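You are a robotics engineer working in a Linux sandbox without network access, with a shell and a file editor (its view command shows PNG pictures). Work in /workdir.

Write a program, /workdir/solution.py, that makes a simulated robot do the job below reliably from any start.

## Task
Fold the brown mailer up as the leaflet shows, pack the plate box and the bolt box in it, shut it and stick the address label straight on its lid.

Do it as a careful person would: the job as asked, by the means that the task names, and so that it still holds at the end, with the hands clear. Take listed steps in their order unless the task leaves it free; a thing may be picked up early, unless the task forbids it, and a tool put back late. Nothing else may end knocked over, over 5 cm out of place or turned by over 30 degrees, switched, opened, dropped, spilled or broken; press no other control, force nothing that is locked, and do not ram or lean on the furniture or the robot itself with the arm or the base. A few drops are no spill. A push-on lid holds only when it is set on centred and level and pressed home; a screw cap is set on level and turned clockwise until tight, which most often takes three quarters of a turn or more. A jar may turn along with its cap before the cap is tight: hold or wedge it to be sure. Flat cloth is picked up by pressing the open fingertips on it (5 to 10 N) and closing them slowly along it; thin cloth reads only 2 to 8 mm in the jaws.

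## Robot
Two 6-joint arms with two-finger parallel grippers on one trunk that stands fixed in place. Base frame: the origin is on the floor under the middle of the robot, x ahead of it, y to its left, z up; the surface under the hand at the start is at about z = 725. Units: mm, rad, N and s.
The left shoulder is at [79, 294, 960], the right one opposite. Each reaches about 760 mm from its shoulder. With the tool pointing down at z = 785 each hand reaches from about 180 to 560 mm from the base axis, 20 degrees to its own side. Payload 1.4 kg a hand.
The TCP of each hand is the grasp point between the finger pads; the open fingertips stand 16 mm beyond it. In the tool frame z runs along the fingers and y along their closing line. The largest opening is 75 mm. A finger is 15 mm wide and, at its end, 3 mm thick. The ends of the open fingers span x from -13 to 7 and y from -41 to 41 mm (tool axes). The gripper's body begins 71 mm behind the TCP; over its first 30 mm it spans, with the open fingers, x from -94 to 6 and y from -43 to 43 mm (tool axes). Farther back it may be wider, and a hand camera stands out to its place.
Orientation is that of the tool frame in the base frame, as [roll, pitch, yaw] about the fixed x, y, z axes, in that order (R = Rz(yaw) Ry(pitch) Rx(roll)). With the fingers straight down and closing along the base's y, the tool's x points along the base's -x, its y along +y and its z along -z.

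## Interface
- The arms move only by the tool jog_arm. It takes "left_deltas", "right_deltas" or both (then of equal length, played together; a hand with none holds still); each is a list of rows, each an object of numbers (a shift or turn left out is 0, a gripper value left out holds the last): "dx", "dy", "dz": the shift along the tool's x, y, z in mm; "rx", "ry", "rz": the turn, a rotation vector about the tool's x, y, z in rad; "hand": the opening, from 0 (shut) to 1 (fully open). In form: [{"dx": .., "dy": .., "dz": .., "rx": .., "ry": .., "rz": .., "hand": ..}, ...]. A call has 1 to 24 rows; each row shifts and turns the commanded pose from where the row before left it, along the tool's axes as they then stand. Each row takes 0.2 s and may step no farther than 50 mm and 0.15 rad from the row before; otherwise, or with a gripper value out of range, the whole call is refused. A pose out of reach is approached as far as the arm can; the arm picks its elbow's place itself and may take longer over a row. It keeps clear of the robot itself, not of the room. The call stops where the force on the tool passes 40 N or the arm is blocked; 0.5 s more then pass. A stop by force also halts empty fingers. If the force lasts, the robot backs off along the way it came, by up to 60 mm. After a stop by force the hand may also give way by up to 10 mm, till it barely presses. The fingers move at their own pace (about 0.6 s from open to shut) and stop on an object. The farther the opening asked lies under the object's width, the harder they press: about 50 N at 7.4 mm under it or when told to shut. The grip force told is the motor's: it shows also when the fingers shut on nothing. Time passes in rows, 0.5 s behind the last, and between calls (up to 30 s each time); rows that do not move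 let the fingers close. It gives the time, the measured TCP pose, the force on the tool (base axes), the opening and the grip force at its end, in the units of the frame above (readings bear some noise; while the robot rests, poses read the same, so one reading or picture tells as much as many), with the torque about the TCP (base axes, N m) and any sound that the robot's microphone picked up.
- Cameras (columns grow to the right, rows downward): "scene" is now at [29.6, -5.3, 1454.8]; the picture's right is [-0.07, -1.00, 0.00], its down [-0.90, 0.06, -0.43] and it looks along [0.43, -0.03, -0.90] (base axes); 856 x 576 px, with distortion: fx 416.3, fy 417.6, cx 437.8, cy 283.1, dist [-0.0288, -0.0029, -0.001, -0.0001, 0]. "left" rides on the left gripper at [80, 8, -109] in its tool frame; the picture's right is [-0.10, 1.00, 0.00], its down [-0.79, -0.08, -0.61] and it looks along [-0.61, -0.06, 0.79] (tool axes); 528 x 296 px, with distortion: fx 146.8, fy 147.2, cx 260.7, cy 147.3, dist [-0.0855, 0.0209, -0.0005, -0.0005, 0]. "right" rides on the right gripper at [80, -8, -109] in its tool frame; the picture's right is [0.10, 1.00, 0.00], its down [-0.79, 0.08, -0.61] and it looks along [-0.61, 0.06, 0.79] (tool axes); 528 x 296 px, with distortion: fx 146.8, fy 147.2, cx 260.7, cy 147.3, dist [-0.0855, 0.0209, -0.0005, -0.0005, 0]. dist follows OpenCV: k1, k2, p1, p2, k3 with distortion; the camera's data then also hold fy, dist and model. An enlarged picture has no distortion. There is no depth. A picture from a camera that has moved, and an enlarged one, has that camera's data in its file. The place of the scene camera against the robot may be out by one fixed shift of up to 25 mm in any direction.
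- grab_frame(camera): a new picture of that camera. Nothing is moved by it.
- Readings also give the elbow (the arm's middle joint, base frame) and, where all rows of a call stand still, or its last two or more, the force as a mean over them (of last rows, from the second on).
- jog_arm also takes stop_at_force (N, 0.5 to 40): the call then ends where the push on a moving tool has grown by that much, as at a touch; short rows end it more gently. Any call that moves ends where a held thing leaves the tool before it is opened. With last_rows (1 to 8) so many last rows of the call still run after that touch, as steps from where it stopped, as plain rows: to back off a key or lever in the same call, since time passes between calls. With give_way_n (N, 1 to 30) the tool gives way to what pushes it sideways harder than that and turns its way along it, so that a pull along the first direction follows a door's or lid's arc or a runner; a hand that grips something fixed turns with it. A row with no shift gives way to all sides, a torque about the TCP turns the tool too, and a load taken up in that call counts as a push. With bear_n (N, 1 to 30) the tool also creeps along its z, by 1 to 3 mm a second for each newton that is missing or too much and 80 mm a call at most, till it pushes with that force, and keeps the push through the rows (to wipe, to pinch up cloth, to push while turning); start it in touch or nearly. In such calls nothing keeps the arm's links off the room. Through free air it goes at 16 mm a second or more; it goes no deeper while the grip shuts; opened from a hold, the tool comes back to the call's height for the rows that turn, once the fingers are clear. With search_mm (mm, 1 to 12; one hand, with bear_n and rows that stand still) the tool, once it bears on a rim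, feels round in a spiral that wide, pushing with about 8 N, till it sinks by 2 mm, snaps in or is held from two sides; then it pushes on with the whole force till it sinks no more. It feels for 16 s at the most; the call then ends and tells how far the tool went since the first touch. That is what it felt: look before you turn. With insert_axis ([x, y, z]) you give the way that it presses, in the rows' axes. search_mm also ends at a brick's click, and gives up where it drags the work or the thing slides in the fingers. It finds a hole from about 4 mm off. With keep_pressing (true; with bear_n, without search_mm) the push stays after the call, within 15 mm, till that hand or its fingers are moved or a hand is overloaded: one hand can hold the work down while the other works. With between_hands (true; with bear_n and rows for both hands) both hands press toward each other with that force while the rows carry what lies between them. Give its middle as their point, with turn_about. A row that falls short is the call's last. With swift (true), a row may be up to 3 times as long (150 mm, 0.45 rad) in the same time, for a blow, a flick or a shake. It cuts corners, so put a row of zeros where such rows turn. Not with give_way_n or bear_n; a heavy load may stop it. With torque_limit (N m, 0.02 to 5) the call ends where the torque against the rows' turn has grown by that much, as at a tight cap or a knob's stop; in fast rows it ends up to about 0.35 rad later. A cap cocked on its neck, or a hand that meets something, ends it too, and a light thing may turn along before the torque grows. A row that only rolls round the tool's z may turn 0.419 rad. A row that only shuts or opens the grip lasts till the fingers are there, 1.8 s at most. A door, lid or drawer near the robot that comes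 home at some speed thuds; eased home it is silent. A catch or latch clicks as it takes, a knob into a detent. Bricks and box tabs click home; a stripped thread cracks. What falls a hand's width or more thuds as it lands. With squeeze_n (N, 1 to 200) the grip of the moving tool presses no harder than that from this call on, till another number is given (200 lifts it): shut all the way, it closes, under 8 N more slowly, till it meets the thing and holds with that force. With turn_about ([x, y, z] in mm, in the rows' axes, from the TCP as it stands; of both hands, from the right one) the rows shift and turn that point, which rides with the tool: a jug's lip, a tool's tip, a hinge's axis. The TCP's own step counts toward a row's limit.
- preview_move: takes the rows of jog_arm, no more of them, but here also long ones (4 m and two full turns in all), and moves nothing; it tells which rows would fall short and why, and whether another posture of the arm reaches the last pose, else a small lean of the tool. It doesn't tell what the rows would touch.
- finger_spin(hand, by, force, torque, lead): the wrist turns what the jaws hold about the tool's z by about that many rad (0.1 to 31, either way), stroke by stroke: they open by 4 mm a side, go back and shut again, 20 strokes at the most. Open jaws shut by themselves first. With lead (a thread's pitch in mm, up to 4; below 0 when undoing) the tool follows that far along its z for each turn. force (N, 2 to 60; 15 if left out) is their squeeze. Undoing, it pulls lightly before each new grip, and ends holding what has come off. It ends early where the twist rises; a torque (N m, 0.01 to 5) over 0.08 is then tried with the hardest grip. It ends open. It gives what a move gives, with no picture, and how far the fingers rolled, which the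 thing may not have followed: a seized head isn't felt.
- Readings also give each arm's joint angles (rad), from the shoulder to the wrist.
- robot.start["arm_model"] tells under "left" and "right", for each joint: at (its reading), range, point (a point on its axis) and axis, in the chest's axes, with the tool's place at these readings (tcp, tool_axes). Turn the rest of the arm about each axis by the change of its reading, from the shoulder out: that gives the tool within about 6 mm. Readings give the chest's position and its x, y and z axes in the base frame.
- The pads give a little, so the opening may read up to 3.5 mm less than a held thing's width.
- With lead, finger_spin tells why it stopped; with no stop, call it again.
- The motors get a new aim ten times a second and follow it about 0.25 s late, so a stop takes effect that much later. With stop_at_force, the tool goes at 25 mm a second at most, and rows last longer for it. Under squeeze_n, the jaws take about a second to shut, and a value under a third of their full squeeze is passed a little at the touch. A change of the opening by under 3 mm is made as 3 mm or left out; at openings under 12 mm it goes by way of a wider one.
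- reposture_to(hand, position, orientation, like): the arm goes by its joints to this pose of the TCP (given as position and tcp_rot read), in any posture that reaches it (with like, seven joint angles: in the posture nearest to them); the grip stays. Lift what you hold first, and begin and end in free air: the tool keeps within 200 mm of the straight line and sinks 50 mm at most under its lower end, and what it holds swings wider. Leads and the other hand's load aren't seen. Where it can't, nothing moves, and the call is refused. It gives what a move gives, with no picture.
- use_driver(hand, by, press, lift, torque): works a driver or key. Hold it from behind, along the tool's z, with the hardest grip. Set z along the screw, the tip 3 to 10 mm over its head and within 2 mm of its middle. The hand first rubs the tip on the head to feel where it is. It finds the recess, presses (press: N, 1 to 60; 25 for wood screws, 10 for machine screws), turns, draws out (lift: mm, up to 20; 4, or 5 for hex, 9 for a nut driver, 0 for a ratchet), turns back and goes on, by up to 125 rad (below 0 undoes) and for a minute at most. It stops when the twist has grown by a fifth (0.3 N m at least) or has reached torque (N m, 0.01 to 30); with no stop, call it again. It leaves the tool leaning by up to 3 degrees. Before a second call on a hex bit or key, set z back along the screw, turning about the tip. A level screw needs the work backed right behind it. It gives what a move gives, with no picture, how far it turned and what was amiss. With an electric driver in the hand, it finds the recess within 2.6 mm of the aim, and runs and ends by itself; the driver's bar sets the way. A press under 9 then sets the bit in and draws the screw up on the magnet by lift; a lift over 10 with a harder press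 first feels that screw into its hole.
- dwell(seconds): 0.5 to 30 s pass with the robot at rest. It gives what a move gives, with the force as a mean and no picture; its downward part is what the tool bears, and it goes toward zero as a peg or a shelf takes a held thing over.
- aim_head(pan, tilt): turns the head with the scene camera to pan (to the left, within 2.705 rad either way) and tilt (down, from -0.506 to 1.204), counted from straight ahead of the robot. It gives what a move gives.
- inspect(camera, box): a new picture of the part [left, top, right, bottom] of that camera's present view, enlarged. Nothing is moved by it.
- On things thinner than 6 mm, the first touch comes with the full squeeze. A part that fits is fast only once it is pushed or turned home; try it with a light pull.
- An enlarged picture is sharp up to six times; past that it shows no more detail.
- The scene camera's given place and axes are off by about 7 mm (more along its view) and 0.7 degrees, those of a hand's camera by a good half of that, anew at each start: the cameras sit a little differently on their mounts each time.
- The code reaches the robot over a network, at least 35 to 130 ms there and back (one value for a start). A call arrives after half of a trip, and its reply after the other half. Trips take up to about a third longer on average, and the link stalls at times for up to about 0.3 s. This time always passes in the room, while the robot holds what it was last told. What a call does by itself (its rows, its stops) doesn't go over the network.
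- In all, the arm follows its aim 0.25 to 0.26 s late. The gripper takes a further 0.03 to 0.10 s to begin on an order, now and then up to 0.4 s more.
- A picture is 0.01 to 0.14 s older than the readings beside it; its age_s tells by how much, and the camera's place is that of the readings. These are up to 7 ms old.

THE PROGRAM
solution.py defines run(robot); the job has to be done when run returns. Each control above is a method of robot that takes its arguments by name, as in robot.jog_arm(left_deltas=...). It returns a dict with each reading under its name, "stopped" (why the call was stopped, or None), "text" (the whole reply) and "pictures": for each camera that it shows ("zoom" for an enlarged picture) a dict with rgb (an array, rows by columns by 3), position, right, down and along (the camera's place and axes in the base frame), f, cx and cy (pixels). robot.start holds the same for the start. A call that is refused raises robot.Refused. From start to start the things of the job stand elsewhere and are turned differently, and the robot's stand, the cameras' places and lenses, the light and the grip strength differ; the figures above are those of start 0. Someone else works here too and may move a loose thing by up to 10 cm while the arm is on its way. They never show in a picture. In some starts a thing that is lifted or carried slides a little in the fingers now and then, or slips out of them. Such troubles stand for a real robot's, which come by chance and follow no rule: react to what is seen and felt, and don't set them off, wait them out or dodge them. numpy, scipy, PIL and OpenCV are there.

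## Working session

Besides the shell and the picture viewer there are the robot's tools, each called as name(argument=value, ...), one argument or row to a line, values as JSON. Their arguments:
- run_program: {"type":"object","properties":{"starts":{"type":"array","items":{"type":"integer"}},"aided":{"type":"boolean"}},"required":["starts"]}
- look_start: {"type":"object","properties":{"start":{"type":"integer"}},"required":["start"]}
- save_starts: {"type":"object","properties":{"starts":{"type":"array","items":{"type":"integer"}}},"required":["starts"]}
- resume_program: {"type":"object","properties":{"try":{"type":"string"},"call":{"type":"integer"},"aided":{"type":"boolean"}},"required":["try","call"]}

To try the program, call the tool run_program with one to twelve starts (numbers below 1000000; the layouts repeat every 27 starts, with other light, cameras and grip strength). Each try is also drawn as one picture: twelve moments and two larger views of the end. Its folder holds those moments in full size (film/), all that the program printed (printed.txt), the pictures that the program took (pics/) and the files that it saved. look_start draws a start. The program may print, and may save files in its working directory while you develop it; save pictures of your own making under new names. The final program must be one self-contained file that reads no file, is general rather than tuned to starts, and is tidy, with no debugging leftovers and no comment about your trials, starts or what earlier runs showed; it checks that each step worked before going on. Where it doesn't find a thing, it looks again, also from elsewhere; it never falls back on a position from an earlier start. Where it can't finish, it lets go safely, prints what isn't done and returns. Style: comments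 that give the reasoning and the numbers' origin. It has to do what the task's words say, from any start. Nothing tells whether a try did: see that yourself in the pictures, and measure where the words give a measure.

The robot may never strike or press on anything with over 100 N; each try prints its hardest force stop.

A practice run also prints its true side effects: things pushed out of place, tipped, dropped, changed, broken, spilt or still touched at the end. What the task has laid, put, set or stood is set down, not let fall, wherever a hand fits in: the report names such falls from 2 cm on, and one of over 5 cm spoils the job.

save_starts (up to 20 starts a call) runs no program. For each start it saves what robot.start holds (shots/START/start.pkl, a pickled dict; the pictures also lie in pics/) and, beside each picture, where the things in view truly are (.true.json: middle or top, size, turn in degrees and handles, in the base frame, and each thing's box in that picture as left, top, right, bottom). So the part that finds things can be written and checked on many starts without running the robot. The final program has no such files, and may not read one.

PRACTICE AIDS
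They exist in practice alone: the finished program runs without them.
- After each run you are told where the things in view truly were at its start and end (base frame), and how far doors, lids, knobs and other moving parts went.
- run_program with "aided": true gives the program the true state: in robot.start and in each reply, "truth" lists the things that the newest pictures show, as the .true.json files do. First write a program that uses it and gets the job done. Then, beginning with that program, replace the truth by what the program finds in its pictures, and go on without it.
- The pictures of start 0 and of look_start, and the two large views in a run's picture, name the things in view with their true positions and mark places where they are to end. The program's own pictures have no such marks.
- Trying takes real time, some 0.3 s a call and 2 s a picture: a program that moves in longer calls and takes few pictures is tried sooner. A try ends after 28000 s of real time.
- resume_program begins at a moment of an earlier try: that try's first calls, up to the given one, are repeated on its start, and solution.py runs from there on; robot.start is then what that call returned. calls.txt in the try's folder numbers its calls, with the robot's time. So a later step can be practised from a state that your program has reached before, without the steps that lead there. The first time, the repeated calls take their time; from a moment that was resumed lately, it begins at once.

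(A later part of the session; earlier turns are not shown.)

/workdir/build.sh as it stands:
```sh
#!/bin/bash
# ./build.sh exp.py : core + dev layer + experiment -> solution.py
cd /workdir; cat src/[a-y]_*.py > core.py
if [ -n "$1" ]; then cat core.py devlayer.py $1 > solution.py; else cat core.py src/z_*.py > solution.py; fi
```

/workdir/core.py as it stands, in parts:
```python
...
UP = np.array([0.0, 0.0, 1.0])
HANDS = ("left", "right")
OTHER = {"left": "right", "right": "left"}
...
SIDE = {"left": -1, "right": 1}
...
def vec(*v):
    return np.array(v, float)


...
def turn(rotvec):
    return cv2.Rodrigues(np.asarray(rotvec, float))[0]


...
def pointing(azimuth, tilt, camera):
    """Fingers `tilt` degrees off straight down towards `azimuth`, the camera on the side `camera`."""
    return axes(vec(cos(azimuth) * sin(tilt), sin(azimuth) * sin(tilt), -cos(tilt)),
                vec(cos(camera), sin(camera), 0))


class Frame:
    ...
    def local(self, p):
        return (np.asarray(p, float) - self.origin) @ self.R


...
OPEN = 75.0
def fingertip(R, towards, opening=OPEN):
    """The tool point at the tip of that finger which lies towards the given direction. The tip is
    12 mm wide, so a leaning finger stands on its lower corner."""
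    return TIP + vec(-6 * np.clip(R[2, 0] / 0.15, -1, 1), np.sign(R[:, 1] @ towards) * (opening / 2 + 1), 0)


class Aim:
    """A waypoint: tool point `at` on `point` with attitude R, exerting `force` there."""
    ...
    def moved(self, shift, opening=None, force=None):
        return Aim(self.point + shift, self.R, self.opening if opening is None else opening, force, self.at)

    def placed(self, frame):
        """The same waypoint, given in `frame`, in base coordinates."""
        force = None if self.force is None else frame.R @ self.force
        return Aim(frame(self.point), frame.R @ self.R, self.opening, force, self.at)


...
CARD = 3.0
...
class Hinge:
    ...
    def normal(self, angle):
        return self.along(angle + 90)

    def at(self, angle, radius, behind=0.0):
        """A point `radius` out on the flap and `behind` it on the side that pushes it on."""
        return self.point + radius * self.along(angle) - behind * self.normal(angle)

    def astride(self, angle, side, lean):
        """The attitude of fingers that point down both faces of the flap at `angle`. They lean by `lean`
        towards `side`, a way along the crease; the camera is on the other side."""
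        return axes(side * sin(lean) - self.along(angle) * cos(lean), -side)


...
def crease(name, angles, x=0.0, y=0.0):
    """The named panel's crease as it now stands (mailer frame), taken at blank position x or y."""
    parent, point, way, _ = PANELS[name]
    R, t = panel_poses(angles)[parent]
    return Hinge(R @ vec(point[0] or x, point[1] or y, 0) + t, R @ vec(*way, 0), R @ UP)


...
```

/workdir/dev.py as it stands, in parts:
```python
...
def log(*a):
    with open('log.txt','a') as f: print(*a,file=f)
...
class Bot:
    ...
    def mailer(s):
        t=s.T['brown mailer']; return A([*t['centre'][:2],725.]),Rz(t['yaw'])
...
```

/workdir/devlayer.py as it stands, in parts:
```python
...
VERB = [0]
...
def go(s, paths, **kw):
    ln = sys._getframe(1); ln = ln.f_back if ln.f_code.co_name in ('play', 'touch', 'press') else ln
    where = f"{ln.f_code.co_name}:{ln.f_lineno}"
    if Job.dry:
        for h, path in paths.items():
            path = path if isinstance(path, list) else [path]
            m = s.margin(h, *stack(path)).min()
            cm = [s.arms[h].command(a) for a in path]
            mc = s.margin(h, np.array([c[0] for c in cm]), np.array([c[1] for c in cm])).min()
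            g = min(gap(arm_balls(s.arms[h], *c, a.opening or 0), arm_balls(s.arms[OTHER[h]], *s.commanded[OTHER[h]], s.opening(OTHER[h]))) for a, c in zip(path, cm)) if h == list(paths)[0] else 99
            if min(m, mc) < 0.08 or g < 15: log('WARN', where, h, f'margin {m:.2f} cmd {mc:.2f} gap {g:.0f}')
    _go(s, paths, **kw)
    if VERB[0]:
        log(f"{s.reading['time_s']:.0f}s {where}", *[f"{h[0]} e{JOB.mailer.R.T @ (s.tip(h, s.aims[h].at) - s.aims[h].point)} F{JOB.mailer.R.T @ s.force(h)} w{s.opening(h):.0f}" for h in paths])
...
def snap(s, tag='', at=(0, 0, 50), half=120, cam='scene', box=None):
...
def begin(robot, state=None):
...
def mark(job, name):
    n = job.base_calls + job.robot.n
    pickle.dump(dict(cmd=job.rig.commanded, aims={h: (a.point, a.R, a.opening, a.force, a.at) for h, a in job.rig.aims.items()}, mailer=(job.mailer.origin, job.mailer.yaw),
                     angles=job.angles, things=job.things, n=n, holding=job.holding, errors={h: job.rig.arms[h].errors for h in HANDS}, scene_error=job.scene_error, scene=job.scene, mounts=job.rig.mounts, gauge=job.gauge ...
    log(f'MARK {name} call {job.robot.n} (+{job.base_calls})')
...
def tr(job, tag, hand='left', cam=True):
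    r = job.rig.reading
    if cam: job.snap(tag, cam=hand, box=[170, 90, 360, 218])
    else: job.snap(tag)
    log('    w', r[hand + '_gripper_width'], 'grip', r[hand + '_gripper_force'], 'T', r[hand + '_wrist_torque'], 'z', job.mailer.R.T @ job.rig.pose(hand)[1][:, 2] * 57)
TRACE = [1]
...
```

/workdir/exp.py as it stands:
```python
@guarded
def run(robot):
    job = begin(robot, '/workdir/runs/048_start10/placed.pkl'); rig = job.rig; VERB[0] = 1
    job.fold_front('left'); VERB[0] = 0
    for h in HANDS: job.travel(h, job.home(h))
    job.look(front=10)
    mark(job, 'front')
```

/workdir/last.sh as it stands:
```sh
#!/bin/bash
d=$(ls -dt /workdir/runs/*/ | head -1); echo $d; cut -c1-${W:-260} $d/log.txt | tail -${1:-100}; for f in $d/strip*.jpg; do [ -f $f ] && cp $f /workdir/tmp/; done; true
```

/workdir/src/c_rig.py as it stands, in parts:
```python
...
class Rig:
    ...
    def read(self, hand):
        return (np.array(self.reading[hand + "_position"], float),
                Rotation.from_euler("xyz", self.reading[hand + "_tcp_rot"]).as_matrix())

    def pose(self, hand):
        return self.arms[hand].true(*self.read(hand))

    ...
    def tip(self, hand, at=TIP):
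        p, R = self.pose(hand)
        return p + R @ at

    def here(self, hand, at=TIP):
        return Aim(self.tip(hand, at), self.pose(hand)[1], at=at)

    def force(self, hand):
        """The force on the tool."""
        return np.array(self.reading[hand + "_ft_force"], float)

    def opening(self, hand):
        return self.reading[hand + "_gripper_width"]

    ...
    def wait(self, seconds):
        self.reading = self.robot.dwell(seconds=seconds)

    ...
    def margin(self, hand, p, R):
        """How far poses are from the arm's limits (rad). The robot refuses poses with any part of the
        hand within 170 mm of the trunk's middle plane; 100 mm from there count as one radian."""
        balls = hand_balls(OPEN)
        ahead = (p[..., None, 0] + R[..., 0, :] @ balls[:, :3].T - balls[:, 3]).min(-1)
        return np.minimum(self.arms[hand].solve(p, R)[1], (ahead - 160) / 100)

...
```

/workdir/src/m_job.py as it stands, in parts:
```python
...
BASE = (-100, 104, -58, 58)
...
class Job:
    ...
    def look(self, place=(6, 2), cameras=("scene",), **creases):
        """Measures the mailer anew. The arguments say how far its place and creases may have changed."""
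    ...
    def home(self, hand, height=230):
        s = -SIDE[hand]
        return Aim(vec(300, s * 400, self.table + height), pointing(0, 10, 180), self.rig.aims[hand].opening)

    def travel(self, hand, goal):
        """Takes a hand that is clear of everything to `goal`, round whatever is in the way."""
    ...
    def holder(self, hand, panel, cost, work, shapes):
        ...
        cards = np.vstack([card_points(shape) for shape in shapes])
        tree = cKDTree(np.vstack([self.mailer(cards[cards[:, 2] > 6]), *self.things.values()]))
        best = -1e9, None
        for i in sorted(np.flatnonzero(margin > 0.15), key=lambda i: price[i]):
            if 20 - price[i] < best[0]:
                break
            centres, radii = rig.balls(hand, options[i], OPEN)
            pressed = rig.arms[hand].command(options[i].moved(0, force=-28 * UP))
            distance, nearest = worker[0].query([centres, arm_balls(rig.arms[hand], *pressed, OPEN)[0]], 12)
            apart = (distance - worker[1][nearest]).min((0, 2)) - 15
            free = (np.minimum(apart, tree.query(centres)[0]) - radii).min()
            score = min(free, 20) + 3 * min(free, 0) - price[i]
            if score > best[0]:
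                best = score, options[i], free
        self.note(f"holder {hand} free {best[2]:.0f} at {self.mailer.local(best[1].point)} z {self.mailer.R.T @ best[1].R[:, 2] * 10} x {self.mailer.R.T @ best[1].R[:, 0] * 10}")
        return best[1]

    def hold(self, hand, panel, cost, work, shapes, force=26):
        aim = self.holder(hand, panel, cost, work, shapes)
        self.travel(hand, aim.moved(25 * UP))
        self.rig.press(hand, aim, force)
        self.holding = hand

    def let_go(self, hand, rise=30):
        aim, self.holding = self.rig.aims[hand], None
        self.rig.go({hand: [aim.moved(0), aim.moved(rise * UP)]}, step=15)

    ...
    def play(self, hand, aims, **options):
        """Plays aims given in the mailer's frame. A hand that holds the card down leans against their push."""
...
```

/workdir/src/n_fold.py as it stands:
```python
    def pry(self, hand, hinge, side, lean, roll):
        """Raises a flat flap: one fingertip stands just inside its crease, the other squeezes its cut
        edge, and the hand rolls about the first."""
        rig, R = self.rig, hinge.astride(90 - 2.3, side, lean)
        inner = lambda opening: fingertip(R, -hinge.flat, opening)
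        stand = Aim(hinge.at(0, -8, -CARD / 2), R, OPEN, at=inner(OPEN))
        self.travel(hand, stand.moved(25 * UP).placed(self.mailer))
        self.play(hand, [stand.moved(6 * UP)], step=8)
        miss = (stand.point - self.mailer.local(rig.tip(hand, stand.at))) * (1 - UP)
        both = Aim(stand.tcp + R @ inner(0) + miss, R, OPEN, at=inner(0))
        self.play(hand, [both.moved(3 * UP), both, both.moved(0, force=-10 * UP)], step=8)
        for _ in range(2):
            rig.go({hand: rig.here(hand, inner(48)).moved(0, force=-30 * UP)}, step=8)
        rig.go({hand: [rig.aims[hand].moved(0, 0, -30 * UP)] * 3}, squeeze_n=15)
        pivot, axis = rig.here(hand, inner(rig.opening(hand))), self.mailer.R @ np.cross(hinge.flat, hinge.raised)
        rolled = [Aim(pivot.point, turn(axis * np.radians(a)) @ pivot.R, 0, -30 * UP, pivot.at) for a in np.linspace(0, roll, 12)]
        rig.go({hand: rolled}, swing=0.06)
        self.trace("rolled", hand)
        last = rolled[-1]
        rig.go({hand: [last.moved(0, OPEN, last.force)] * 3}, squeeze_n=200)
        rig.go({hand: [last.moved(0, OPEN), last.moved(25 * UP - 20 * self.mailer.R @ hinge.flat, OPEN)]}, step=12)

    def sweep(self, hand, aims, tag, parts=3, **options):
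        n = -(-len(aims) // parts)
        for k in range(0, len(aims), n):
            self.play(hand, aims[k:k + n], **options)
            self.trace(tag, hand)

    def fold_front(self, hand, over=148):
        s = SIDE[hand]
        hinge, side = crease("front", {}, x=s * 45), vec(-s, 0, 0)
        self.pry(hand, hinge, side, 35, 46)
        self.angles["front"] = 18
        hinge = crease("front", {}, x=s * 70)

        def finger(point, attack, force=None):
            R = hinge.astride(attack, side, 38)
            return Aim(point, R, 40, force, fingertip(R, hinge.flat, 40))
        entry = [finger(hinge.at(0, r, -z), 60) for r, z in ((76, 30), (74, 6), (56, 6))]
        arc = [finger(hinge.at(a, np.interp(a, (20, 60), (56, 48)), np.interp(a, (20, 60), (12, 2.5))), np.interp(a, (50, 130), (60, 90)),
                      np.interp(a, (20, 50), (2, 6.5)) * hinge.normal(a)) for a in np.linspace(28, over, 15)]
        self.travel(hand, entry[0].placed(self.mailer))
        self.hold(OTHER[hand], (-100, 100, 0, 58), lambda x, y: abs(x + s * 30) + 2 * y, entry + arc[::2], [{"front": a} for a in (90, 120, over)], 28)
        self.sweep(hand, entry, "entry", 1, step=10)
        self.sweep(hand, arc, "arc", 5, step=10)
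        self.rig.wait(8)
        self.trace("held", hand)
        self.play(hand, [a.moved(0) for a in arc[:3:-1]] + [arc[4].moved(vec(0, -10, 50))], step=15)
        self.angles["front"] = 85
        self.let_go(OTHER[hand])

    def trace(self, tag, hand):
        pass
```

resume_program(
  try="048_start10",
  call=70,
  aided=true,
)

```text
start 10: the program ran to its end; ended at 202 s after 35 calls; force stops 0; side effects: none; picture: runs/050_start10/film.png
truly, at the start (base frame, mm): brown mailer middle [394.0, 21.0, 726.0], turned -90.0 degrees; plate box middle [336.0, 366.0, 735.0], turned -179.0 degrees; brown mailer inside top [398.0, 21.0, 728.0], turned -90.0 degrees; bolt box middle [536.0, 351.0, 734.0], turned 176.0 degrees; address label middle [570.0, -256.0, 800.0], turned -124.0 degrees; brown mailer left inner wall middle [394.0, 230.0, 726.0], turned to 0.0 degrees (shut 90.0, open 0.0); brown mailer left wall top middle [394.0, 196.0, 726.0], turned to 0.0 degrees (shut 90.0, open 0.0); brown mailer left outer wall middle [394.0, 161.0, 726.0], turned to 0.0 degrees (shut 90.0, open 0.0); brown mailer right front ear middle [302.0, -111.0, 726.0], turned to -0.0 degrees (shut 90.0, open 0.0); brown mailer front wall middle [301.0, 21.0, 726.0], turned to 0.0 degrees (shut 90.0, open 0.0); brown mailer left front ear middle [302.0, 153.0, 726.0], turned to -0.0 degrees (shut 90.0, open 0.0); brown mailer left back ear middle [486.0, 153.0, 726.0], turned to 0.0 degrees (shut 90.0, open 0.0); brown mailer right outer wall middle [394.0, -119.0, 726.0], turned to 0.0 degrees (shut 90.0, open 0.0); brown mailer right wall top middle [393.0, -154.0, 726.0], turned to 0.0 degrees (shut 90.0, open 0.0); brown mailer right inner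 wall middle [393.0, -188.0, 726.0], turned to 0.0 degrees (shut 90.0, open 0.0); brown mailer right back ear middle [485.0, -112.0, 726.0], turned to 0.0 degrees (shut 90.0, open 0.0)
truly, at the end (base frame, mm): brown mailer middle [416.0, 15.0, 726.0], turned -90.0 degrees; plate box middle [336.0, 366.0, 735.0], turned -179.0 degrees; brown mailer inside top [420.0, 15.0, 728.0], turned -90.0 degrees; bolt box middle [536.0, 351.0, 734.0], turned 176.0 degrees; address label middle [570.0, -256.0, 800.0], turned -124.0 degrees; brown mailer left inner wall middle [415.0, 225.0, 727.0], turned to -0.0 degrees (shut 90.0, open 0.0); brown mailer left front ear middle [338.0, 148.0, 752.0], turned to 0.0 degrees (shut 90.0, open 0.0); brown mailer left wall top middle [416.0, 190.0, 727.0], turned to -0.0 degrees (shut 90.0, open 0.0); brown mailer right inner wall middle [417.0, -194.0, 727.0], turned to -0.0 degrees (shut 90.0, open 0.0); brown mailer left outer wall middle [416.0, 155.0, 727.0], turned to 0.1 degrees (shut 90.0, open 0.0); brown mailer right front ear middle [338.0, -117.0, 752.0], turned to 0.0 degrees (shut 90.0, open 0.0); brown mailer right wall top middle [417.0, -159.0, 727.0], turned to -0.0 degrees (shut 90.0, open 0.0); brown mailer right outer wall middle [417.0, -125.0, 727.0], turned to 0.0 degrees (shut 90.0, open 0.0); label feeder middle [608.0, -281.0, 762.0], turned -124.0 degrees; brown mailer left back ear middle [507.0, 148.0, 727.0], turned to 0.0 degrees (shut 90.0, open 0.0); brown mailer right back ear middle [508.0, -117.0, 727.0], turned to 0.0 degrees (shut 90.0, open 0.0)
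truly, parts that move: brown mailer left inner wall turns from 90 (shut) to 0 (open) degrees: 0 at the start, 0 to 0 on the way, -0 at the end; brown mailer left wall top turns from 90 (shut) to 0 (open) degrees: 0 at the start, 0 to 0 on the way, -0 at the end; brown mailer left outer wall turns from 90 (shut) to 0 (open) degrees: 0 at the start, 0 to 0.1 on the way, 0.1 at the end; brown mailer right front ear turns from 90 (shut) to 0 (open) degrees: -0 at the start, -0 to -0 on the way, 0 at the end; brown mailer front wall turns from 90 (shut) to 0 (open) degrees: 0 at the start, 0 to 112.2 on the way, 56.5 at the end; brown mailer left front ear turns from 90 (shut) to 0 (open) degrees: -0 at the start, -0 to -0 on the way, 0 at the end; brown mailer left back ear turns from 90 (shut) to 0 (open) degrees: 0 at the start, 0 to 0 on the way, 0 at the end; brown mailer right outer wall turns from 90 (shut) to 0 (open) degrees: 0 at the start, 0 to 0 on the way, 0 at the end
```

```bash
cd /workdir; W=200 ./last.sh | grep -v "^    w" | tail -n +12
```

```text
151s pry:991 l e[-0. -1.  1.] F[-0. -1.  1.] w75
   travel left attempt 1 free 20 need 19
158s travel:889 l e[1. 1. 4.] F[-0. -0.  1.] w40
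   holder right free 18 at [36. 22.  3.] z [  0.   0. -10.] x [ -0. -10.   0.]
   travel right attempt 0 free 24 need 20
161s travel:889 r e[ 4. -3.  1.] F[ 3. -3.  0.] w75
164s hold:936 r e[ 1. -1. -0.] F[ 2. -1.  9.] w75
167s hold:936 r e[ 0. -2. -3.] F[ 2. -1. 29.] w75
169s sweep:996 l e[ 0. -1.  1.] F[ 1. -2.  0.] w40 r e[ 1. -2. -3.] F[ 0. -1. 29.] w75
SNAP 1 169s entry: front=19 | [416.0, 15.0, 726.0] yaw -90 tilt 0
171s sweep:996 l e[-0.  7.  5.] F[-2. -4. -3.] w40 r e[ 1. -4. -4.] F[-1.  1. 29.] w75
SNAP 2 171s arc: front=50 | [416.0, 15.0, 726.0] yaw -90 tilt 0
173s sweep:996 l e[-0. 12.  6.] F[ 0. -5. -6.] w40 r e[ 2. -6. -7.] F[ 1.  3. 28.] w75
SNAP 3 173s arc: front=83 | [416.0, 15.0, 726.0] yaw -90 tilt 0
175s sweep:996 l e[-0. 18.  6.] F[-0. -3.  1.] w40 r e[ 1. -5. -4.] F[-1.  5. 27.] w75
SNAP 4 175s arc: front=112 | [416.0, 15.0, 726.0] yaw -90 tilt 0
177s sweep:996 l e[-3. 44.  7.] F[-0. -2.  1.] w40 r e[ 1. -5. -5.] F[-0.  3. 28.] w75
SNAP 5 177s arc: front=57 | [416.0, 15.0, 726.0] yaw -90 tilt 0
179s sweep:996 l e[-9. 22. -6.] F[-0. -1.  0.] w40 r e[ 1. -4. -4.] F[-1.  3. 29.] w75
SNAP 6 179s arc: front=57 | [416.0, 15.0, 726.0] yaw -90 tilt 0
SNAP 7 188s held: front=57 | [416.0, 15.0, 726.0] yaw -90 tilt 0
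192s fold_front:1018 l e[-2. -2. -2.] F[-0.  0. -2.] w40 r e[ 1. -2. -3.] F[ 1. -1. 29.] w75
195s let_go:941 r e[ 2. -3. -4.] F[-1. -0. -1.] w75
   travel left attempt 0 free 37 need 20
   travel right attempt 0 free 53 need 20
   look share 0.84 moved [-1. -1.] -0.1 front=58~0.4
      true | err [-6.  6.] 0.8 at [416.0, 15.0, 726.0]
MARK front call 35 (+70)
```

```bash
cd /workdir; python3 - <<'E'
s=open('/workdir/src/n_fold.py').read()
i=s.index('    def sweep'); j=s.index('    def fold_front')
s=s[:i]+'''    def track(self, hand, aims, stride=2, **options):
        """Plays aims a few at a time, each time making up for how far the soft arm has missed the last."""
        bias = np.zeros(3)
        for k in range(0, len(aims), stride):
            part = aims[k:k + stride]
            self.play(hand, [a.moved(bias, force=a.force) for a in part], **options)
            miss = part[-1].point - self.mailer.local(self.rig.tip(hand, part[-1].at))
            bias = np.clip(bias + 0.8 * miss * (not self.dry), -20, 20)
            self.trace(f"miss {miss} bias {bias}", hand)

'''+s[j:]
s=s.replace('self.sweep(hand, entry, "entry", 1, step=10)','self.play(hand, entry, step=10)').replace('self.sweep(hand, arc, "arc", 5, step=10)','self.track(hand, arc, step=10)')
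s=s.replace("(56, 48)","(56, 45)").replace("(2, 6.5)","(2, 5)")
s=s.replace('''        self.travel(hand, entry[0].placed(self.mailer))
''','''        self.travel(hand, entry[0].placed(self.mailer))
''')
open('/workdir/src/n_fold.py','w').write(s)
E
sed -i "s/ln.f_code.co_name in ('play', 'touch', 'press')/ln.f_code.co_name in ('play', 'touch', 'press')/" devlayer.py; ./build.sh exp.py; python3 dry.py 10 'holder'
```

```text
   holder right free 17 at [36. 22.  3.] z [  0.   0. -10.] x [ -0. -10.   0.]
dry ok 27 calls 77 s; cpu 0.3
```

resume_program(
  try="048_start10",
  call=70,
  aided=true,
)

```text
start 10: the program ran to its end; ended at 147 s after 9 calls; force stops 1, the hardest at 40 N; side effects: none; picture: runs/051_start10/film.png
truly, at the start (base frame, mm): brown mailer middle [394.0, 21.0, 726.0], turned -90.0 degrees; plate box middle [336.0, 366.0, 735.0], turned -179.0 degrees; brown mailer inside top [398.0, 21.0, 728.0], turned -90.0 degrees; bolt box middle [536.0, 351.0, 734.0], turned 176.0 degrees; address label middle [570.0, -256.0, 800.0], turned -124.0 degrees; brown mailer left inner wall middle [394.0, 230.0, 726.0], turned to 0.0 degrees (shut 90.0, open 0.0); brown mailer left wall top middle [394.0, 196.0, 726.0], turned to 0.0 degrees (shut 90.0, open 0.0); brown mailer left outer wall middle [394.0, 161.0, 726.0], turned to 0.0 degrees (shut 90.0, open 0.0); brown mailer right front ear middle [302.0, -111.0, 726.0], turned to -0.0 degrees (shut 90.0, open 0.0); brown mailer front wall middle [301.0, 21.0, 726.0], turned to 0.0 degrees (shut 90.0, open 0.0); brown mailer left front ear middle [302.0, 153.0, 726.0], turned to -0.0 degrees (shut 90.0, open 0.0); brown mailer left back ear middle [486.0, 153.0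, 726.0], turned to 0.0 degrees (shut 90.0, open 0.0); brown mailer right outer wall middle [394.0, -119.0, 726.0], turned to 0.0 degrees (shut 90.0, open 0.0); brown mailer right wall top middle [393.0, -154.0, 726.0], turned to 0.0 degrees (shut 90.0, open 0.0); brown mailer right inner wall middle [393.0, -188.0, 726.0], turned to 0.0 degrees (shut 90.0, open 0.0); brown mailer right back ear middle [485.0, -112.0, 726.0], turned to 0.0 degrees (shut 90.0, open 0.0)
truly, at the end (base frame, mm): brown mailer middle [416.0, 15.0, 727.0], turned -90.0 degrees; plate box middle [336.0, 366.0, 735.0], turned -179.0 degrees; brown mailer inside top [420.0, 15.0, 728.0], turned -90.0 degrees; bolt box middle [536.0, 351.0, 734.0], turned 176.0 degrees; address label middle [570.0, -256.0, 800.0], turned -124.0 degrees; brown mailer front wall middle [324.0, 14.0, 735.0], turned to 15.1 degrees (shut 90.0, open 0.0); brown mailer left front ear middle [324.0, 146.0, 734.0], turned to 0.0 degrees (shut 90.0, open 0.0); brown mailer left outer wall middle [414.0, 155.0, 727.0], turned to 0.0 degrees (shut 90.0, open 0.0); brown mailer left wall top middle [414.0, 190.0, 727.0], turned to -0.0 degrees (shut 90.0, open 0.0); brown mailer left inner wall middle [414.0, 224.0, 727.0], turned to -0.0 degrees (shut 90.0, open 0.0); brown mailer back wall middle [509.0, 15.0, 727.0], turned to -0.1 degrees (shut 90.0, open 0.0); brown mailer right front ear middle [326.0, -118.0, 734.0], turned to 0.0 degrees (shut 90.0, open 0.0); brown mailer left back ear middle [506.0, 148.0, 727.0], turned to 0.0 degrees (shut 90.0, open 0.0); brown mailer right outer wall middle [417.0, -125.0, 727.0], turned to 0.0 degrees (shut 90.0, open 0.0); brown mailer right wall top middle [417.0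, -160.0, 727.0], turned to -0.0 degrees (shut 90.0, open 0.0); brown mailer right back ear middle [508.0, -117.0, 727.0], turned to 0.0 degrees (shut 90.0, open 0.0)
truly, parts that move: brown mailer left inner wall turns from 90 (shut) to 0 (open) degrees: 0 at the start, 0 to 0 on the way, -0 at the end; brown mailer left wall top turns from 90 (shut) to 0 (open) degrees: 0 at the start, 0 to 0 on the way, -0 at the end; brown mailer left outer wall turns from 90 (shut) to 0 (open) degrees: 0 at the start, 0 to 0 on the way, 0 at the end; brown mailer right front ear turns from 90 (shut) to 0 (open) degrees: -0 at the start, -0 to -0 on the way, 0 at the end; brown mailer front wall turns from 90 (shut) to 0 (open) degrees: 0 at the start, 0 to 16.5 on the way, 15.1 at the end; brown mailer left front ear turns from 90 (shut) to 0 (open) degrees: -0 at the start, -0 to -0 on the way, 0 at the end; brown mailer left back ear turns from 90 (shut) to 0 (open) degrees: 0 at the start, 0 to 0 on the way, 0 at the end; brown mailer right outer wall turns from 90 (shut) to 0 (open) degrees: 0 at the start, 0 to 0 on the way, 0 at the end
```

```bash
cd /workdir; W=200 ./last.sh | grep -v "^    w" | tail -n +19
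```

```text
(no output)
```

```bash
cd /workdir; W=260 ./last.sh
```

```text
/workdir/runs/051_start10/
   travel left attempt 0 free 26 need 20
129s travel:889 l e[-2.  3.  5.] F[ 0.  2. -0.] w75
130s pry:978 l e[-1.  2.  4.] F[-0.  0.  0.] w75
133s pry:981 l e[-5. -3. -1.] F[-1. -1. 10.] w75
136s pry:983 l e[ -5. -10.  -8.] F[ 3.  3. 22.] w74
137s pry:983 l e[ 0.  0. -1.] F[ 2.  3. 28.] w74
143s pry:984 l e[ 0.  0. -1.] F[ 1.  1. 28.] w66
146s stops so far: 1, the hardest at 40 N stopped in row 12 (left hand): the force on the tool passed its limit at 40 N (the readings are from after the stop); the commanded pose is now the measured one
CRASH Blocked('stopped in row 12 (left hand): the force on the tool passed its limit at 40 N (the readings are from after the stop); the commanded pose is now the measured one') run:1170 fold_front:1006 pry:987 go:1072 go:403
SNAP 0 146s crash: front=15 | [416.0, 15.0, 727.0] yaw -90 tilt 0
```

```bash
cd /workdir; sed -i 's/-30 \* UP/-22 * UP/g; s/squeeze_n=15/squeeze_n=14/; s/rig.go({hand: rolled}, swing=0.06)/rig.go({hand: rolled}, swing=0.05)/; s/\], 28)$/], 26)/' src/n_fold.py; ./build.sh exp.py; python3 dry.py 10 'holder'
```

```text
   holder right free 17 at [36. 22.  3.] z [  0.   0. -10.] x [ -0. -10.   0.]
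dry ok 27 calls 75 s; cpu 0.3
```

resume_program(
  try="048_start10",
  call=70,
  aided=true,
)

```text
start 10: the program ran to its end; ended at 203 s after 40 calls; force stops 0; side effects: none; picture: runs/052_start10/film.png
truly, at the start (base frame, mm): brown mailer middle [394.0, 21.0, 726.0], turned -90.0 degrees; plate box middle [336.0, 366.0, 735.0], turned -179.0 degrees; brown mailer inside top [398.0, 21.0, 728.0], turned -90.0 degrees; bolt box middle [536.0, 351.0, 734.0], turned 176.0 degrees; address label middle [570.0, -256.0, 800.0], turned -124.0 degrees; brown mailer left inner wall middle [394.0, 230.0, 726.0], turned to 0.0 degrees (shut 90.0, open 0.0); brown mailer left wall top middle [394.0, 196.0, 726.0], turned to 0.0 degrees (shut 90.0, open 0.0); brown mailer left outer wall middle [394.0, 161.0, 726.0], turned to 0.0 degrees (shut 90.0, open 0.0); brown mailer right front ear middle [302.0, -111.0, 726.0], turned to -0.0 degrees (shut 90.0, open 0.0); brown mailer front wall middle [301.0, 21.0, 726.0], turned to 0.0 degrees (shut 90.0, open 0.0); brown mailer left front ear middle [302.0, 153.0, 726.0], turned to -0.0 degrees (shut 90.0, open 0.0); brown mailer left back ear middle [486.0, 153.0, 726.0], turned to 0.0 degrees (shut 90.0, open 0.0); brown mailer right outer wall middle [394.0, -119.0, 726.0], turned to 0.0 degrees (shut 90.0, open 0.0); brown mailer right wall top middle [393.0, -154.0, 726.0], turned to 0.0 degrees (shut 90.0, open 0.0); brown mailer right inner wall middle [393.0, -188.0, 726.0], turned to 0.0 degrees (shut 90.0, open 0.0); brown mailer right back ear middle [485.0, -112.0, 726.0], turned to 0.0 degrees (shut 90.0, open 0.0)
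truly, at the end (base frame, mm): brown mailer middle [415.0, 15.0, 726.0], turned -91.0 degrees; plate box middle [336.0, 366.0, 735.0], turned -179.0 degrees; brown mailer inside top [419.0, 15.0, 728.0], turned -91.0 degrees; bolt box middle [536.0, 351.0, 734.0], turned 176.0 degrees; address label middle [570.0, -256.0, 800.0], turned -124.0 degrees; brown mailer left inner wall middle [418.0, 224.0, 727.0], turned to -0.0 degrees (shut 90.0, open 0.0); brown mailer left front ear middle [350.0, 148.0, 756.0], turned to -1.2 degrees (shut 90.0, open 0.0); brown mailer left wall top middle [417.0, 190.0, 727.0], turned to -0.0 degrees (shut 90.0, open 0.0); brown mailer right inner wall middle [413.0, -194.0, 727.0], turned to -0.0 degrees (shut 90.0, open 0.0); brown mailer left outer wall middle [417.0, 155.0, 727.0], turned to 0.0 degrees (shut 90.0, open 0.0); brown mailer right front ear middle [347.0, -116.0, 756.0], turned to -1.2 degrees (shut 90.0, open 0.0); brown mailer right wall top middle [414.0, -160.0, 727.0], turned to -0.0 degrees (shut 90.0, open 0.0); brown mailer right outer wall middle [414.0, -125.0, 727.0], turned to 0.0 degrees (shut 90.0, open 0.0); label feeder middle [608.0, -281.0, 762.0], turned -124.0 degrees; brown mailer left back ear middle [509.0, 147.0, 727.0], turned to 0.0 degrees (shut 90.0, open 0.0); brown mailer right back ear middle [506.0, -118.0, 727.0], turned to 0.0 degrees (shut 90.0, open 0.0)
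truly, parts that move: brown mailer left inner wall turns from 90 (shut) to 0 (open) degrees: 0 at the start, 0 to 0 on the way, -0 at the end; brown mailer left wall top turns from 90 (shut) to 0 (open) degrees: 0 at the start, 0 to 0 on the way, -0 at the end; brown mailer left outer wall turns from 90 (shut) to 0 (open) degrees: 0 at the start, 0 to 0 on the way, 0 at the end; brown mailer right front ear turns from 90 (shut) to 0 (open) degrees: -0 at the start, -4.6 to -0 on the way, -1.2 at the end; brown mailer front wall turns from 90 (shut) to 0 (open) degrees: 0 at the start, 0 to 137 on the way, 81 at the end; brown mailer left front ear turns from 90 (shut) to 0 (open) degrees: -0 at the start, -4.6 to -0 on the way, -1.2 at the end; brown mailer left back ear turns from 90 (shut) to 0 (open) degrees: 0 at the start, 0 to 0 on the way, 0 at the end; brown mailer right outer wall turns from 90 (shut) to 0 (open) degrees: 0 at the start, 0 to 0 on the way, 0 at the end
```

```bash
cd /workdir; W=200 ./last.sh | grep -v "^    w" | tail -n +6
```

```text
135s pry:983 l e[-3. -6. -4.] F[ 1.  1. 18.] w74
136s pry:983 l e[ 1. -0. -0.] F[ 1.  1. 20.] w74
142s pry:984 l e[-0.  1. -0.] F[ 2.  1. 19.] w66
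147s pry:987 l e[  1.  22. -15.] F[ 1.  1. 18.] w11
SNAP 0 147s rolled: front=13 | [414.0, 16.0, 727.0] yaw -90 tilt 0
149s pry:990 l e[-1. -2.  4.] F[ 0. -2. 24.] w73
151s pry:991 l e[-1. -1.  0.] F[ 0. -0.  0.] w75
   travel left attempt 1 free 20 need 19
158s travel:889 l e[-0.  1.  3.] F[-0. -0.  1.] w40
   holder right free 17 at [36. 22.  3.] z [  0.   0. -10.] x [ -0. -10.   0.]
   travel right attempt 0 free 24 need 20
161s travel:889 r e[ 3. -2.  1.] F[ 3. -4.  0.] w74
164s hold:936 r e[ 1. -2. -0.] F[ 2. -2.  9.] w74
166s hold:936 r e[ 1. -1. -3.] F[ 0. -1. 26.] w74
168s fold_front:1018 l e[-2. -5. -2.] F[ 0. -1.  1.] w40 r e[ 0. -1. -3.] F[ 0. -1. 26.] w74
170s track:998 l e[-3. -6. -3.] F[-0. -3. -2.] w40 r e[ 0. -3. -3.] F[ 0. -0. 27.] w74
SNAP 1 170s miss [3. 6. 3.] bias [2. 5. 3.]: front=28 | [415.0, 15.0, 726.0] yaw -90 tilt 0
172s track:998 l e[ -6. -20. -10.] F[ -4. -10.  -1.] w40 r e[ 1. -4. -4.] F[ 1.  3. 27.] w74
SNAP 2 172s miss [ 4. 16.  8.] bias [ 5. 17.  9.]: front=35 | [415.0, 15.0, 726.0] yaw -90 tilt 0
174s track:998 l e[-5. -5. -5.] F[ 0. -5. -3.] w40 r e[ 1. -4. -4.] F[ 1.  2. 27.] w74
SNAP 3 174s miss [ -0. -12.  -4.] bias [5. 7. 6.]: front=84 | [415.0, 15.0, 726.0] yaw -91 tilt 0
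175s track:998 l e[-5. -3. -5.] F[ 1. -5. -4.] w40 r e[ 1. -4. -4.] F[-2.  4. 26.] w74
SNAP 4 175s miss [-0. -4. -1.] bias [5. 4. 5.]: front=90 | [415.0, 15.0, 726.0] yaw -91 tilt 0
176s track:998 l e[-5. -4. -4.] F[-0. -6. -2.] w40 r e[ 1. -4. -4.] F[ 1.  1. 27.] w74
SNAP 5 176s miss [-0. -0. -0.] bias [5. 4. 4.]: front=103 | [415.0, 15.0, 726.0] yaw -91 tilt 0
178s track:998 l e[-4. -5. -4.] F[-0. -8.  0.] w40 r e[ 1. -4. -4.] F[ 1.  1. 28.] w74
SNAP 6 178s miss [-0.  1. -0.] bias [4. 5. 4.]: front=119 | [415.0, 15.0, 726.0] yaw -91 tilt 0
179s track:998 l e[-4. -7. -3.] F[-1. -4.  2.] w40 r e[ 1. -4. -4.] F[-2.  3. 28.] w74
SNAP 7 179s miss [-1.  2. -2.] bias [4. 6. 3.]: front=134 | [415.0, 15.0, 726.0] yaw -91 tilt 0
180s track:998 l e[ -3. -12.   1.] F[-1. -7.  7.] w40 r e[ 1. -3. -4.] F[-2.  3. 27.] w74
SNAP 8 180s miss [-1.  5. -4.] bias [ 3. 11. -0.]: Lfe=-4 Rfe=-4 front=137 | [415.0, 15.0, 726.0] yaw -91 tilt 0
SNAP 9 189s held: Lfe=-5 Rfe=-5 front=137 | [415.0, 15.0, 726.0] yaw -91 tilt 0
193s fold_front:1022 l e[-3. -3. -3.] F[-1.  1. -0.] w40 r e[ 1. -1. -3.] F[ 1. -0. 26.] w74
196s let_go:941 r e[ 1. -2. -6.] F[-2.  4. -1.] w74
   travel left attempt 0 free 34 need 20
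   travel right attempt 0 free 53 need 20
   look share 0.90 moved [-1. -1.] -1.0 front=81~0.4
      true | err [-4.  6.] 0.9 at [415.0, 15.0, 726.0]
MARK front call 40 (+70)
```

```bash
cd /workdir
cat > src/n_fold.py <<'E'

    def pry(self, hand, hinge, length, side, rolls, lean=35):
        """Raises a flat flap: one fingertip stands just inside its crease, the other squeezes its cut
        edge, and the hand rolls about the first. The first hold on the edge is only as deep as the card is
        thick; once the flap stays up a little, the finger takes it again from lower down."""
        rig, R, wide = self.rig, hinge.astride(90 - 2.3, side, lean), min(length + 14, OPEN)
        inner = lambda opening: fingertip(R, -hinge.flat, opening)
        stand = Aim(hinge.at(0, -8, -CARD / 2), R, wide, at=inner(wide))
        self.travel(hand, stand.moved(25 * UP).placed(self.mailer))
        self.play(hand, [stand.moved(6 * UP)], step=8)
        miss = (stand.point - self.mailer.local(rig.tip(hand, stand.at))) * (1 - UP)
        both = Aim(stand.tcp + R @ inner(0) + miss, R, wide, at=inner(0))
        self.play(hand, [both.moved(3 * UP), both, both.moved(0, force=-10 * UP)], step=8)
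        push, axis = -23 * UP, self.mailer.R @ np.cross(hinge.flat, hinge.raised)
        for _ in range(2):
            rig.go({hand: rig.here(hand, inner(0.6 * wide)).moved(0, force=push)}, step=8)
        rig.go({hand: [rig.aims[hand].moved(0, 0, push)] * 3}, squeeze_n=14)
        pivot = rig.here(hand, inner(rig.opening(hand)))
        rolled = lambda angle, opening, width: Aim(pivot.point, turn(axis * np.radians(angle)) @ pivot.R, opening, push, inner(width))
        for k, roll in enumerate(rolls):
            width = rig.opening(hand)
            rig.go({hand: [rolled(a, 0, width) for a in np.linspace(4 * k, roll, 8)]}, swing=0.06)
            self.trace("rolled", hand)
            rig.go({hand: [rolled(roll, wide, wide)] * 3}, squeeze_n=200)
            if k + 1 < len(rolls):
                rig.go({hand: [rolled(a, wide, wide) for a in np.linspace(roll, 4, 4)]}, swing=0.1)
                rig.go({hand: [rolled(4, 0, length + 8)] * 3}, squeeze_n=14)
                self.trace("again", hand)
        last = rig.aims[hand]
        rig.go({hand: [last.moved(0), last.moved(25 * UP - 10 * self.mailer.R @ hinge.flat)]}, step=12)
        self.trace("off", hand)

    def track(self, hand, aims, stride=2, **options):
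        """Plays aims a few at a time, each time making up for how far the soft arm has missed the last."""
        bias = np.zeros(3)
        for k in range(0, len(aims), stride):
            part = aims[k:k + stride]
            self.play(hand, [a.moved(bias, force=a.force) for a in part], **options)
            miss = part[-1].point - self.mailer.local(self.rig.tip(hand, part[-1].at))
            bias = np.clip(bias + 0.7 * miss * (not self.dry), -20, 20)
            self.trace(f"miss {miss} bias {bias}", hand)

    def fold_front(self, hand, over=142):
        s = SIDE[hand]
        side = vec(-s, 0, 0)
        self.pry(hand, crease("front", {}, x=s * 45), 62, side, (26, 46))
        self.angles["front"] = 25
        hinge = crease("front", {}, x=s * 70)

        def finger(point, attack, force=None):
            R = hinge.astride(attack, side, 38)
            return Aim(point, R, 40, force, fingertip(R, hinge.flat, 40))
        entry = [finger(hinge.at(0, r, -z), 60) for r, z in ((76, 36), (72, 8), (52, 8))]
        arc = [finger(hinge.at(a, np.interp(a, (20, 60), (52, 45)), np.interp(a, (20, 60), (12, 2.5))), np.interp(a, (50, 130), (60, 90)),
                      np.interp(a, (25, 50), (2, 6)) * hinge.normal(a)) for a in np.linspace(32, over, 14)]
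        self.travel(hand, entry[0].placed(self.mailer))
        self.hold(OTHER[hand], (-100, 100, 0, 58), lambda x, y: abs(x + s * 30) + 2 * y, entry + arc[::2], [{"front": a} for a in (90, 120, over)])
        self.play(hand, entry, step=10)
        self.track(hand, arc, step=10)
        self.rig.wait(8)
        self.play(hand, [a.moved(0) for a in arc[:3:-1]] + [arc[4].moved(vec(0, -10, 50))], step=15)
        self.angles["front"] = 81
        self.let_go(OTHER[hand])

    def fold_back(self, hand, over=142):
        s = SIDE[hand]
        self.pry(hand, crease(f"{hand} wing", {}, y=198), 54.5, vec(0, 1, 0), (24, 36))
        self.angles[f"{hand} wing"] = 20

        def finger(angle, x, behind, force=None):
            hinge = crease("back", {}, x=s * x)
            R = pointing(90 + s * np.interp(angle, (20, 70), (75, 90)), 54, -90)
            return Aim(hinge.at(angle, np.interp(angle, (0, 50), (125, 110)), behind), R, 0, force and force * hinge.normal(angle))
        entry = [finger(0, 175, -35), finger(0, 168, -8), finger(0, 138, -8)]
        arc = lambda a, b, f0: [finger(t, np.interp(t, (0, 50), (138, 75)), np.interp(t, (0, 50), (0, 6)), np.interp(t, f0, (0.1, 3)))
                                for t in np.linspace(a, b, int((b - a) / 8) + 1)]
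        first, second = arc(8, 100, (0, 25)), arc(50, over, (50, 100))
        self.travel(hand, entry[0].placed(self.mailer))
        self.hold(OTHER[hand], BASE, lambda x, y: abs(x) - 2 * y, first[::2], [{**self.angles, "back": a} for a in (70, 90, 104)])
        self.play(hand, entry, step=10)
        self.track(hand, first, step=12)
        self.play(hand, [a.moved(0) for a in first[:3:-1]], step=20)
        self.let_go(OTHER[hand], 70)
        self.angles["back"] = 52
        flap = (112, 240, -56, 56) if s < 0 else (-240, -112, -56, 56)
        self.hold(OTHER[hand], flap, lambda x, y: abs(x), second[::2], [{**self.angles, "back": a} for a in (90, 110, 125, over)])
        self.track(hand, second, step=12)
        self.rig.wait(8)
        self.play(hand, [a.moved(0) for a in second[:1:-1]] + [second[2].moved(vec(s * 110, 0, 20))], step=20)
        self.angles["back"] = 81
        self.let_go(OTHER[hand])

    def trace(self, tag, hand):
        pass
E
cat > exp.py <<'E'
@guarded
def run(robot):
    job = begin(robot, '/workdir/runs/048_start10/placed.pkl'); rig = job.rig; VERB[0] = 0
    job.fold_front('left')
    for h in HANDS: job.travel(h, job.home(h))
    job.look(front=10)
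    mark(job, 'front')
    job.fold_back('left')
    for h in HANDS: job.travel(h, job.home(h))
    job.look(back=10, lid=8, left_wing=15)
    mark(job, 'back')
E
python3 - <<'E'
s=open('/workdir/devlayer.py').read()
s=s.replace("""    log('    w', r[hand + '_gripper_width'], 'grip', r[hand + '_gripper_force'], 'T', r[hand + '_wrist_torque'], 'z', job.mailer.R.T @ job.rig.pose(hand)[1][:, 2] * 57)""","")
s=s.replace("""    if cam: job.snap(tag, cam""","""    tag = f"{tag} w{r[hand + '_gripper_width']:.0f} F{job.mailer.R.T @ job.rig.force(hand)}"
    if cam: job.snap(tag, cam""")
open('/workdir/devlayer.py','w').write(s)
E
./build.sh exp.py; python3 dry.py 10 'WARN|holder|attempt [0-9][0-9]'
```

```text
WARN pry:995 left margin 0.62 cmd 0.01 gap 385
WARN pry:996 left margin 0.63 cmd 0.04 gap 398
WARN travel:889 left margin 0.02 cmd 0.01 gap 334
   holder right free 18 at [36.  8.  3.] z [  0.   0. -10.] x [ -0. -10.   0.]
WARN fold_front:1027 left margin 0.02 cmd 0.01 gap 82
WARN travel:889 left margin 0.06 cmd 0.15 gap 400
   holder right free 5 at [ -0. -17.   3.] z [ 0.  6. -8.] x [-0. -8. -6.]
WARN hold:936 right margin 0.61 cmd -0.01 gap 248
WARN fold_back:1049 right margin 0.61 cmd -0.01 gap 99
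WARN track:1007 right margin 0.61 cmd -0.01 gap 99
WARN track:1007 right margin 0.61 cmd 0.03 gap 99
WARN track:1007 right margin 0.61 cmd 0.05 gap 99
WARN track:1007 right margin 0.61 cmd 0.07 gap 99
WARN track:1007 right margin 0.61 cmd 0.08 gap 99
WARN track:1007 right margin 0.61 cmd 0.08 gap 99
WARN fold_back:1051 right margin 0.61 cmd -0.01 gap 99
   holder right free 25 at [210. -10.   3.] z [-4.  0. -9.] x [-9.  0.  4.]
dry ok 68 calls 198 s; cpu 2.4
```

```bash
cd /workdir; python3 - <<'E'
s=open('/workdir/src/m_job.py').read()
s=s.replace('''            distance, nearest = worker''','''            if rig.margin(hand, *pressed) < 0.08:
                continue
            distance, nearest = worker''')
open('/workdir/src/m_job.py','w').write(s)
E
./build.sh exp.py; python3 dry.py 10 'WARN|holder|attempt [0-9][0-9]'
```

```text
WARN pry:997 left margin 0.62 cmd 0.01 gap 385
WARN pry:998 left margin 0.63 cmd 0.04 gap 398
WARN travel:889 left margin 0.02 cmd 0.01 gap 334
   holder right free 18 at [36.  8.  3.] z [  0.   0. -10.] x [ -0. -10.   0.]
WARN fold_front:1029 left margin 0.02 cmd 0.01 gap 82
WARN travel:889 left margin 0.06 cmd 0.15 gap 400
   holder right free 0 at [ 13. -31.   3.] z [ 3.  5. -8.] x [-4. -7. -6.]
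   holder right free 25 at [210. -10.   3.] z [-4.  0. -9.] x [-9.  0.  4.]
dry ok 68 calls 196 s; cpu 2.4
```

resume_program(
  try="048_start10",
  call=70,
  aided=true,
)

```text
start 10: the program ran to its end; ended at 316 s after 101 calls; force stops 0; side effects: none; picture: runs/053_start10/film.png
truly, at the start (base frame, mm): brown mailer middle [394.0, 21.0, 726.0], turned -90.0 degrees; plate box middle [336.0, 366.0, 735.0], turned -179.0 degrees; brown mailer inside top [398.0, 21.0, 728.0], turned -90.0 degrees; bolt box middle [536.0, 351.0, 734.0], turned 176.0 degrees; address label middle [570.0, -256.0, 800.0], turned -124.0 degrees; brown mailer left inner wall middle [394.0, 230.0, 726.0], turned to 0.0 degrees (shut 90.0, open 0.0); brown mailer left wall top middle [394.0, 196.0, 726.0], turned to 0.0 degrees (shut 90.0, open 0.0); brown mailer left outer wall middle [394.0, 161.0, 726.0], turned to 0.0 degrees (shut 90.0, open 0.0); brown mailer right front ear middle [302.0, -111.0, 726.0], turned to -0.0 degrees (shut 90.0, open 0.0); brown mailer front wall middle [301.0, 21.0, 726.0], turned to 0.0 degrees (shut 90.0, open 0.0); brown mailer left front ear middle [302.0, 153.0, 726.0], turned to -0.0 degrees (shut 90.0, open 0.0); brown mailer left back ear middle [486.0, 153.0, 726.0], turned to 0.0 degrees (shut 90.0, open 0.0); brown mailer right outer wall middle [394.0, -119.0, 726.0], turned to 0.0 degrees (shut 90.0, open 0.0); brown mailer right wall top middle [393.0, -154.0, 726.0], turned to 0.0 degrees (shut 90.0, open 0.0); brown mailer right inner wall middle [393.0, -188.0, 726.0], turned to 0.0 degrees (shut 90.0, open 0.0); brown mailer right back ear middle [485.0, -112.0, 726.0], turned to 0.0 degrees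 (shut 90.0, open 0.0)
truly, at the end (base frame, mm): brown mailer middle [414.0, 16.0, 727.0], turned -90.0 degrees; plate box middle [336.0, 366.0, 735.0], turned -179.0 degrees; brown mailer inside top [418.0, 16.0, 728.0], turned -90.0 degrees; bolt box middle [536.0, 351.0, 734.0], turned 176.0 degrees; address label middle [570.0, -256.0, 800.0], turned -124.0 degrees; brown mailer left inner wall middle [413.0, 226.0, 727.0], turned to -0.0 degrees (shut 90.0, open 0.0); brown mailer left front ear middle [338.0, 149.0, 753.0], turned to -1.3 degrees (shut 90.0, open 0.0); brown mailer left wall top middle [413.0, 191.0, 727.0], turned to -0.0 degrees (shut 90.0, open 0.0); brown mailer right inner wall middle [415.0, -193.0, 727.0], turned to 0.0 degrees (shut 90.0, open 0.0); brown mailer left outer wall middle [413.0, 156.0, 727.0], turned to 0.0 degrees (shut 90.0, open 0.0); brown mailer right front ear middle [339.0, -116.0, 753.0], turned to -1.3 degrees (shut 90.0, open 0.0); brown mailer right wall top middle [414.0, -158.0, 727.0], turned to -0.0 degrees (shut 90.0, open 0.0); brown mailer right outer wall middle [414.0, -124.0, 727.0], turned to 0.0 degrees (shut 90.0, open 0.0); label feeder middle [608.0, -281.0, 762.0], turned -124.0 degrees; brown mailer left back ear middle [505.0, 149.0, 727.0], turned to 0.1 degrees (shut 90.0, open 0.0); brown mailer right back ear middle [506.0, -116.0, 727.0], turned to 0.0 degrees (shut 90.0, open 0.0)
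truly, parts that move: brown mailer left inner wall turns from 90 (shut) to 0 (open) degrees: 0 at the start, 0 to 0 on the way, -0 at the end; brown mailer left wall top turns from 90 (shut) to 0 (open) degrees: 0 at the start, 0 to 0 on the way, -0 at the end; brown mailer left outer wall turns from 90 (shut) to 0 (open) degrees: 0 at the start, 0 to 0 on the way, 0 at the end; brown mailer right front ear turns from 90 (shut) to 0 (open) degrees: -0 at the start, -1.6 to -0 on the way, -1.3 at the end; brown mailer front wall turns from 90 (shut) to 0 (open) degrees: 0 at the start, 0 to 135.1 on the way, 63.7 at the end; brown mailer left front ear turns from 90 (shut) to 0 (open) degrees: -0 at the start, -1.6 to -0 on the way, -1.3 at the end; brown mailer left back ear turns from 90 (shut) to 0 (open) degrees: 0 at the start, 0 to 0.1 on the way, 0.1 at the end; brown mailer right outer wall turns from 90 (shut) to 0 (open) degrees: 0 at the start, -0.1 to 0.1 on the way, 0 at the end
```

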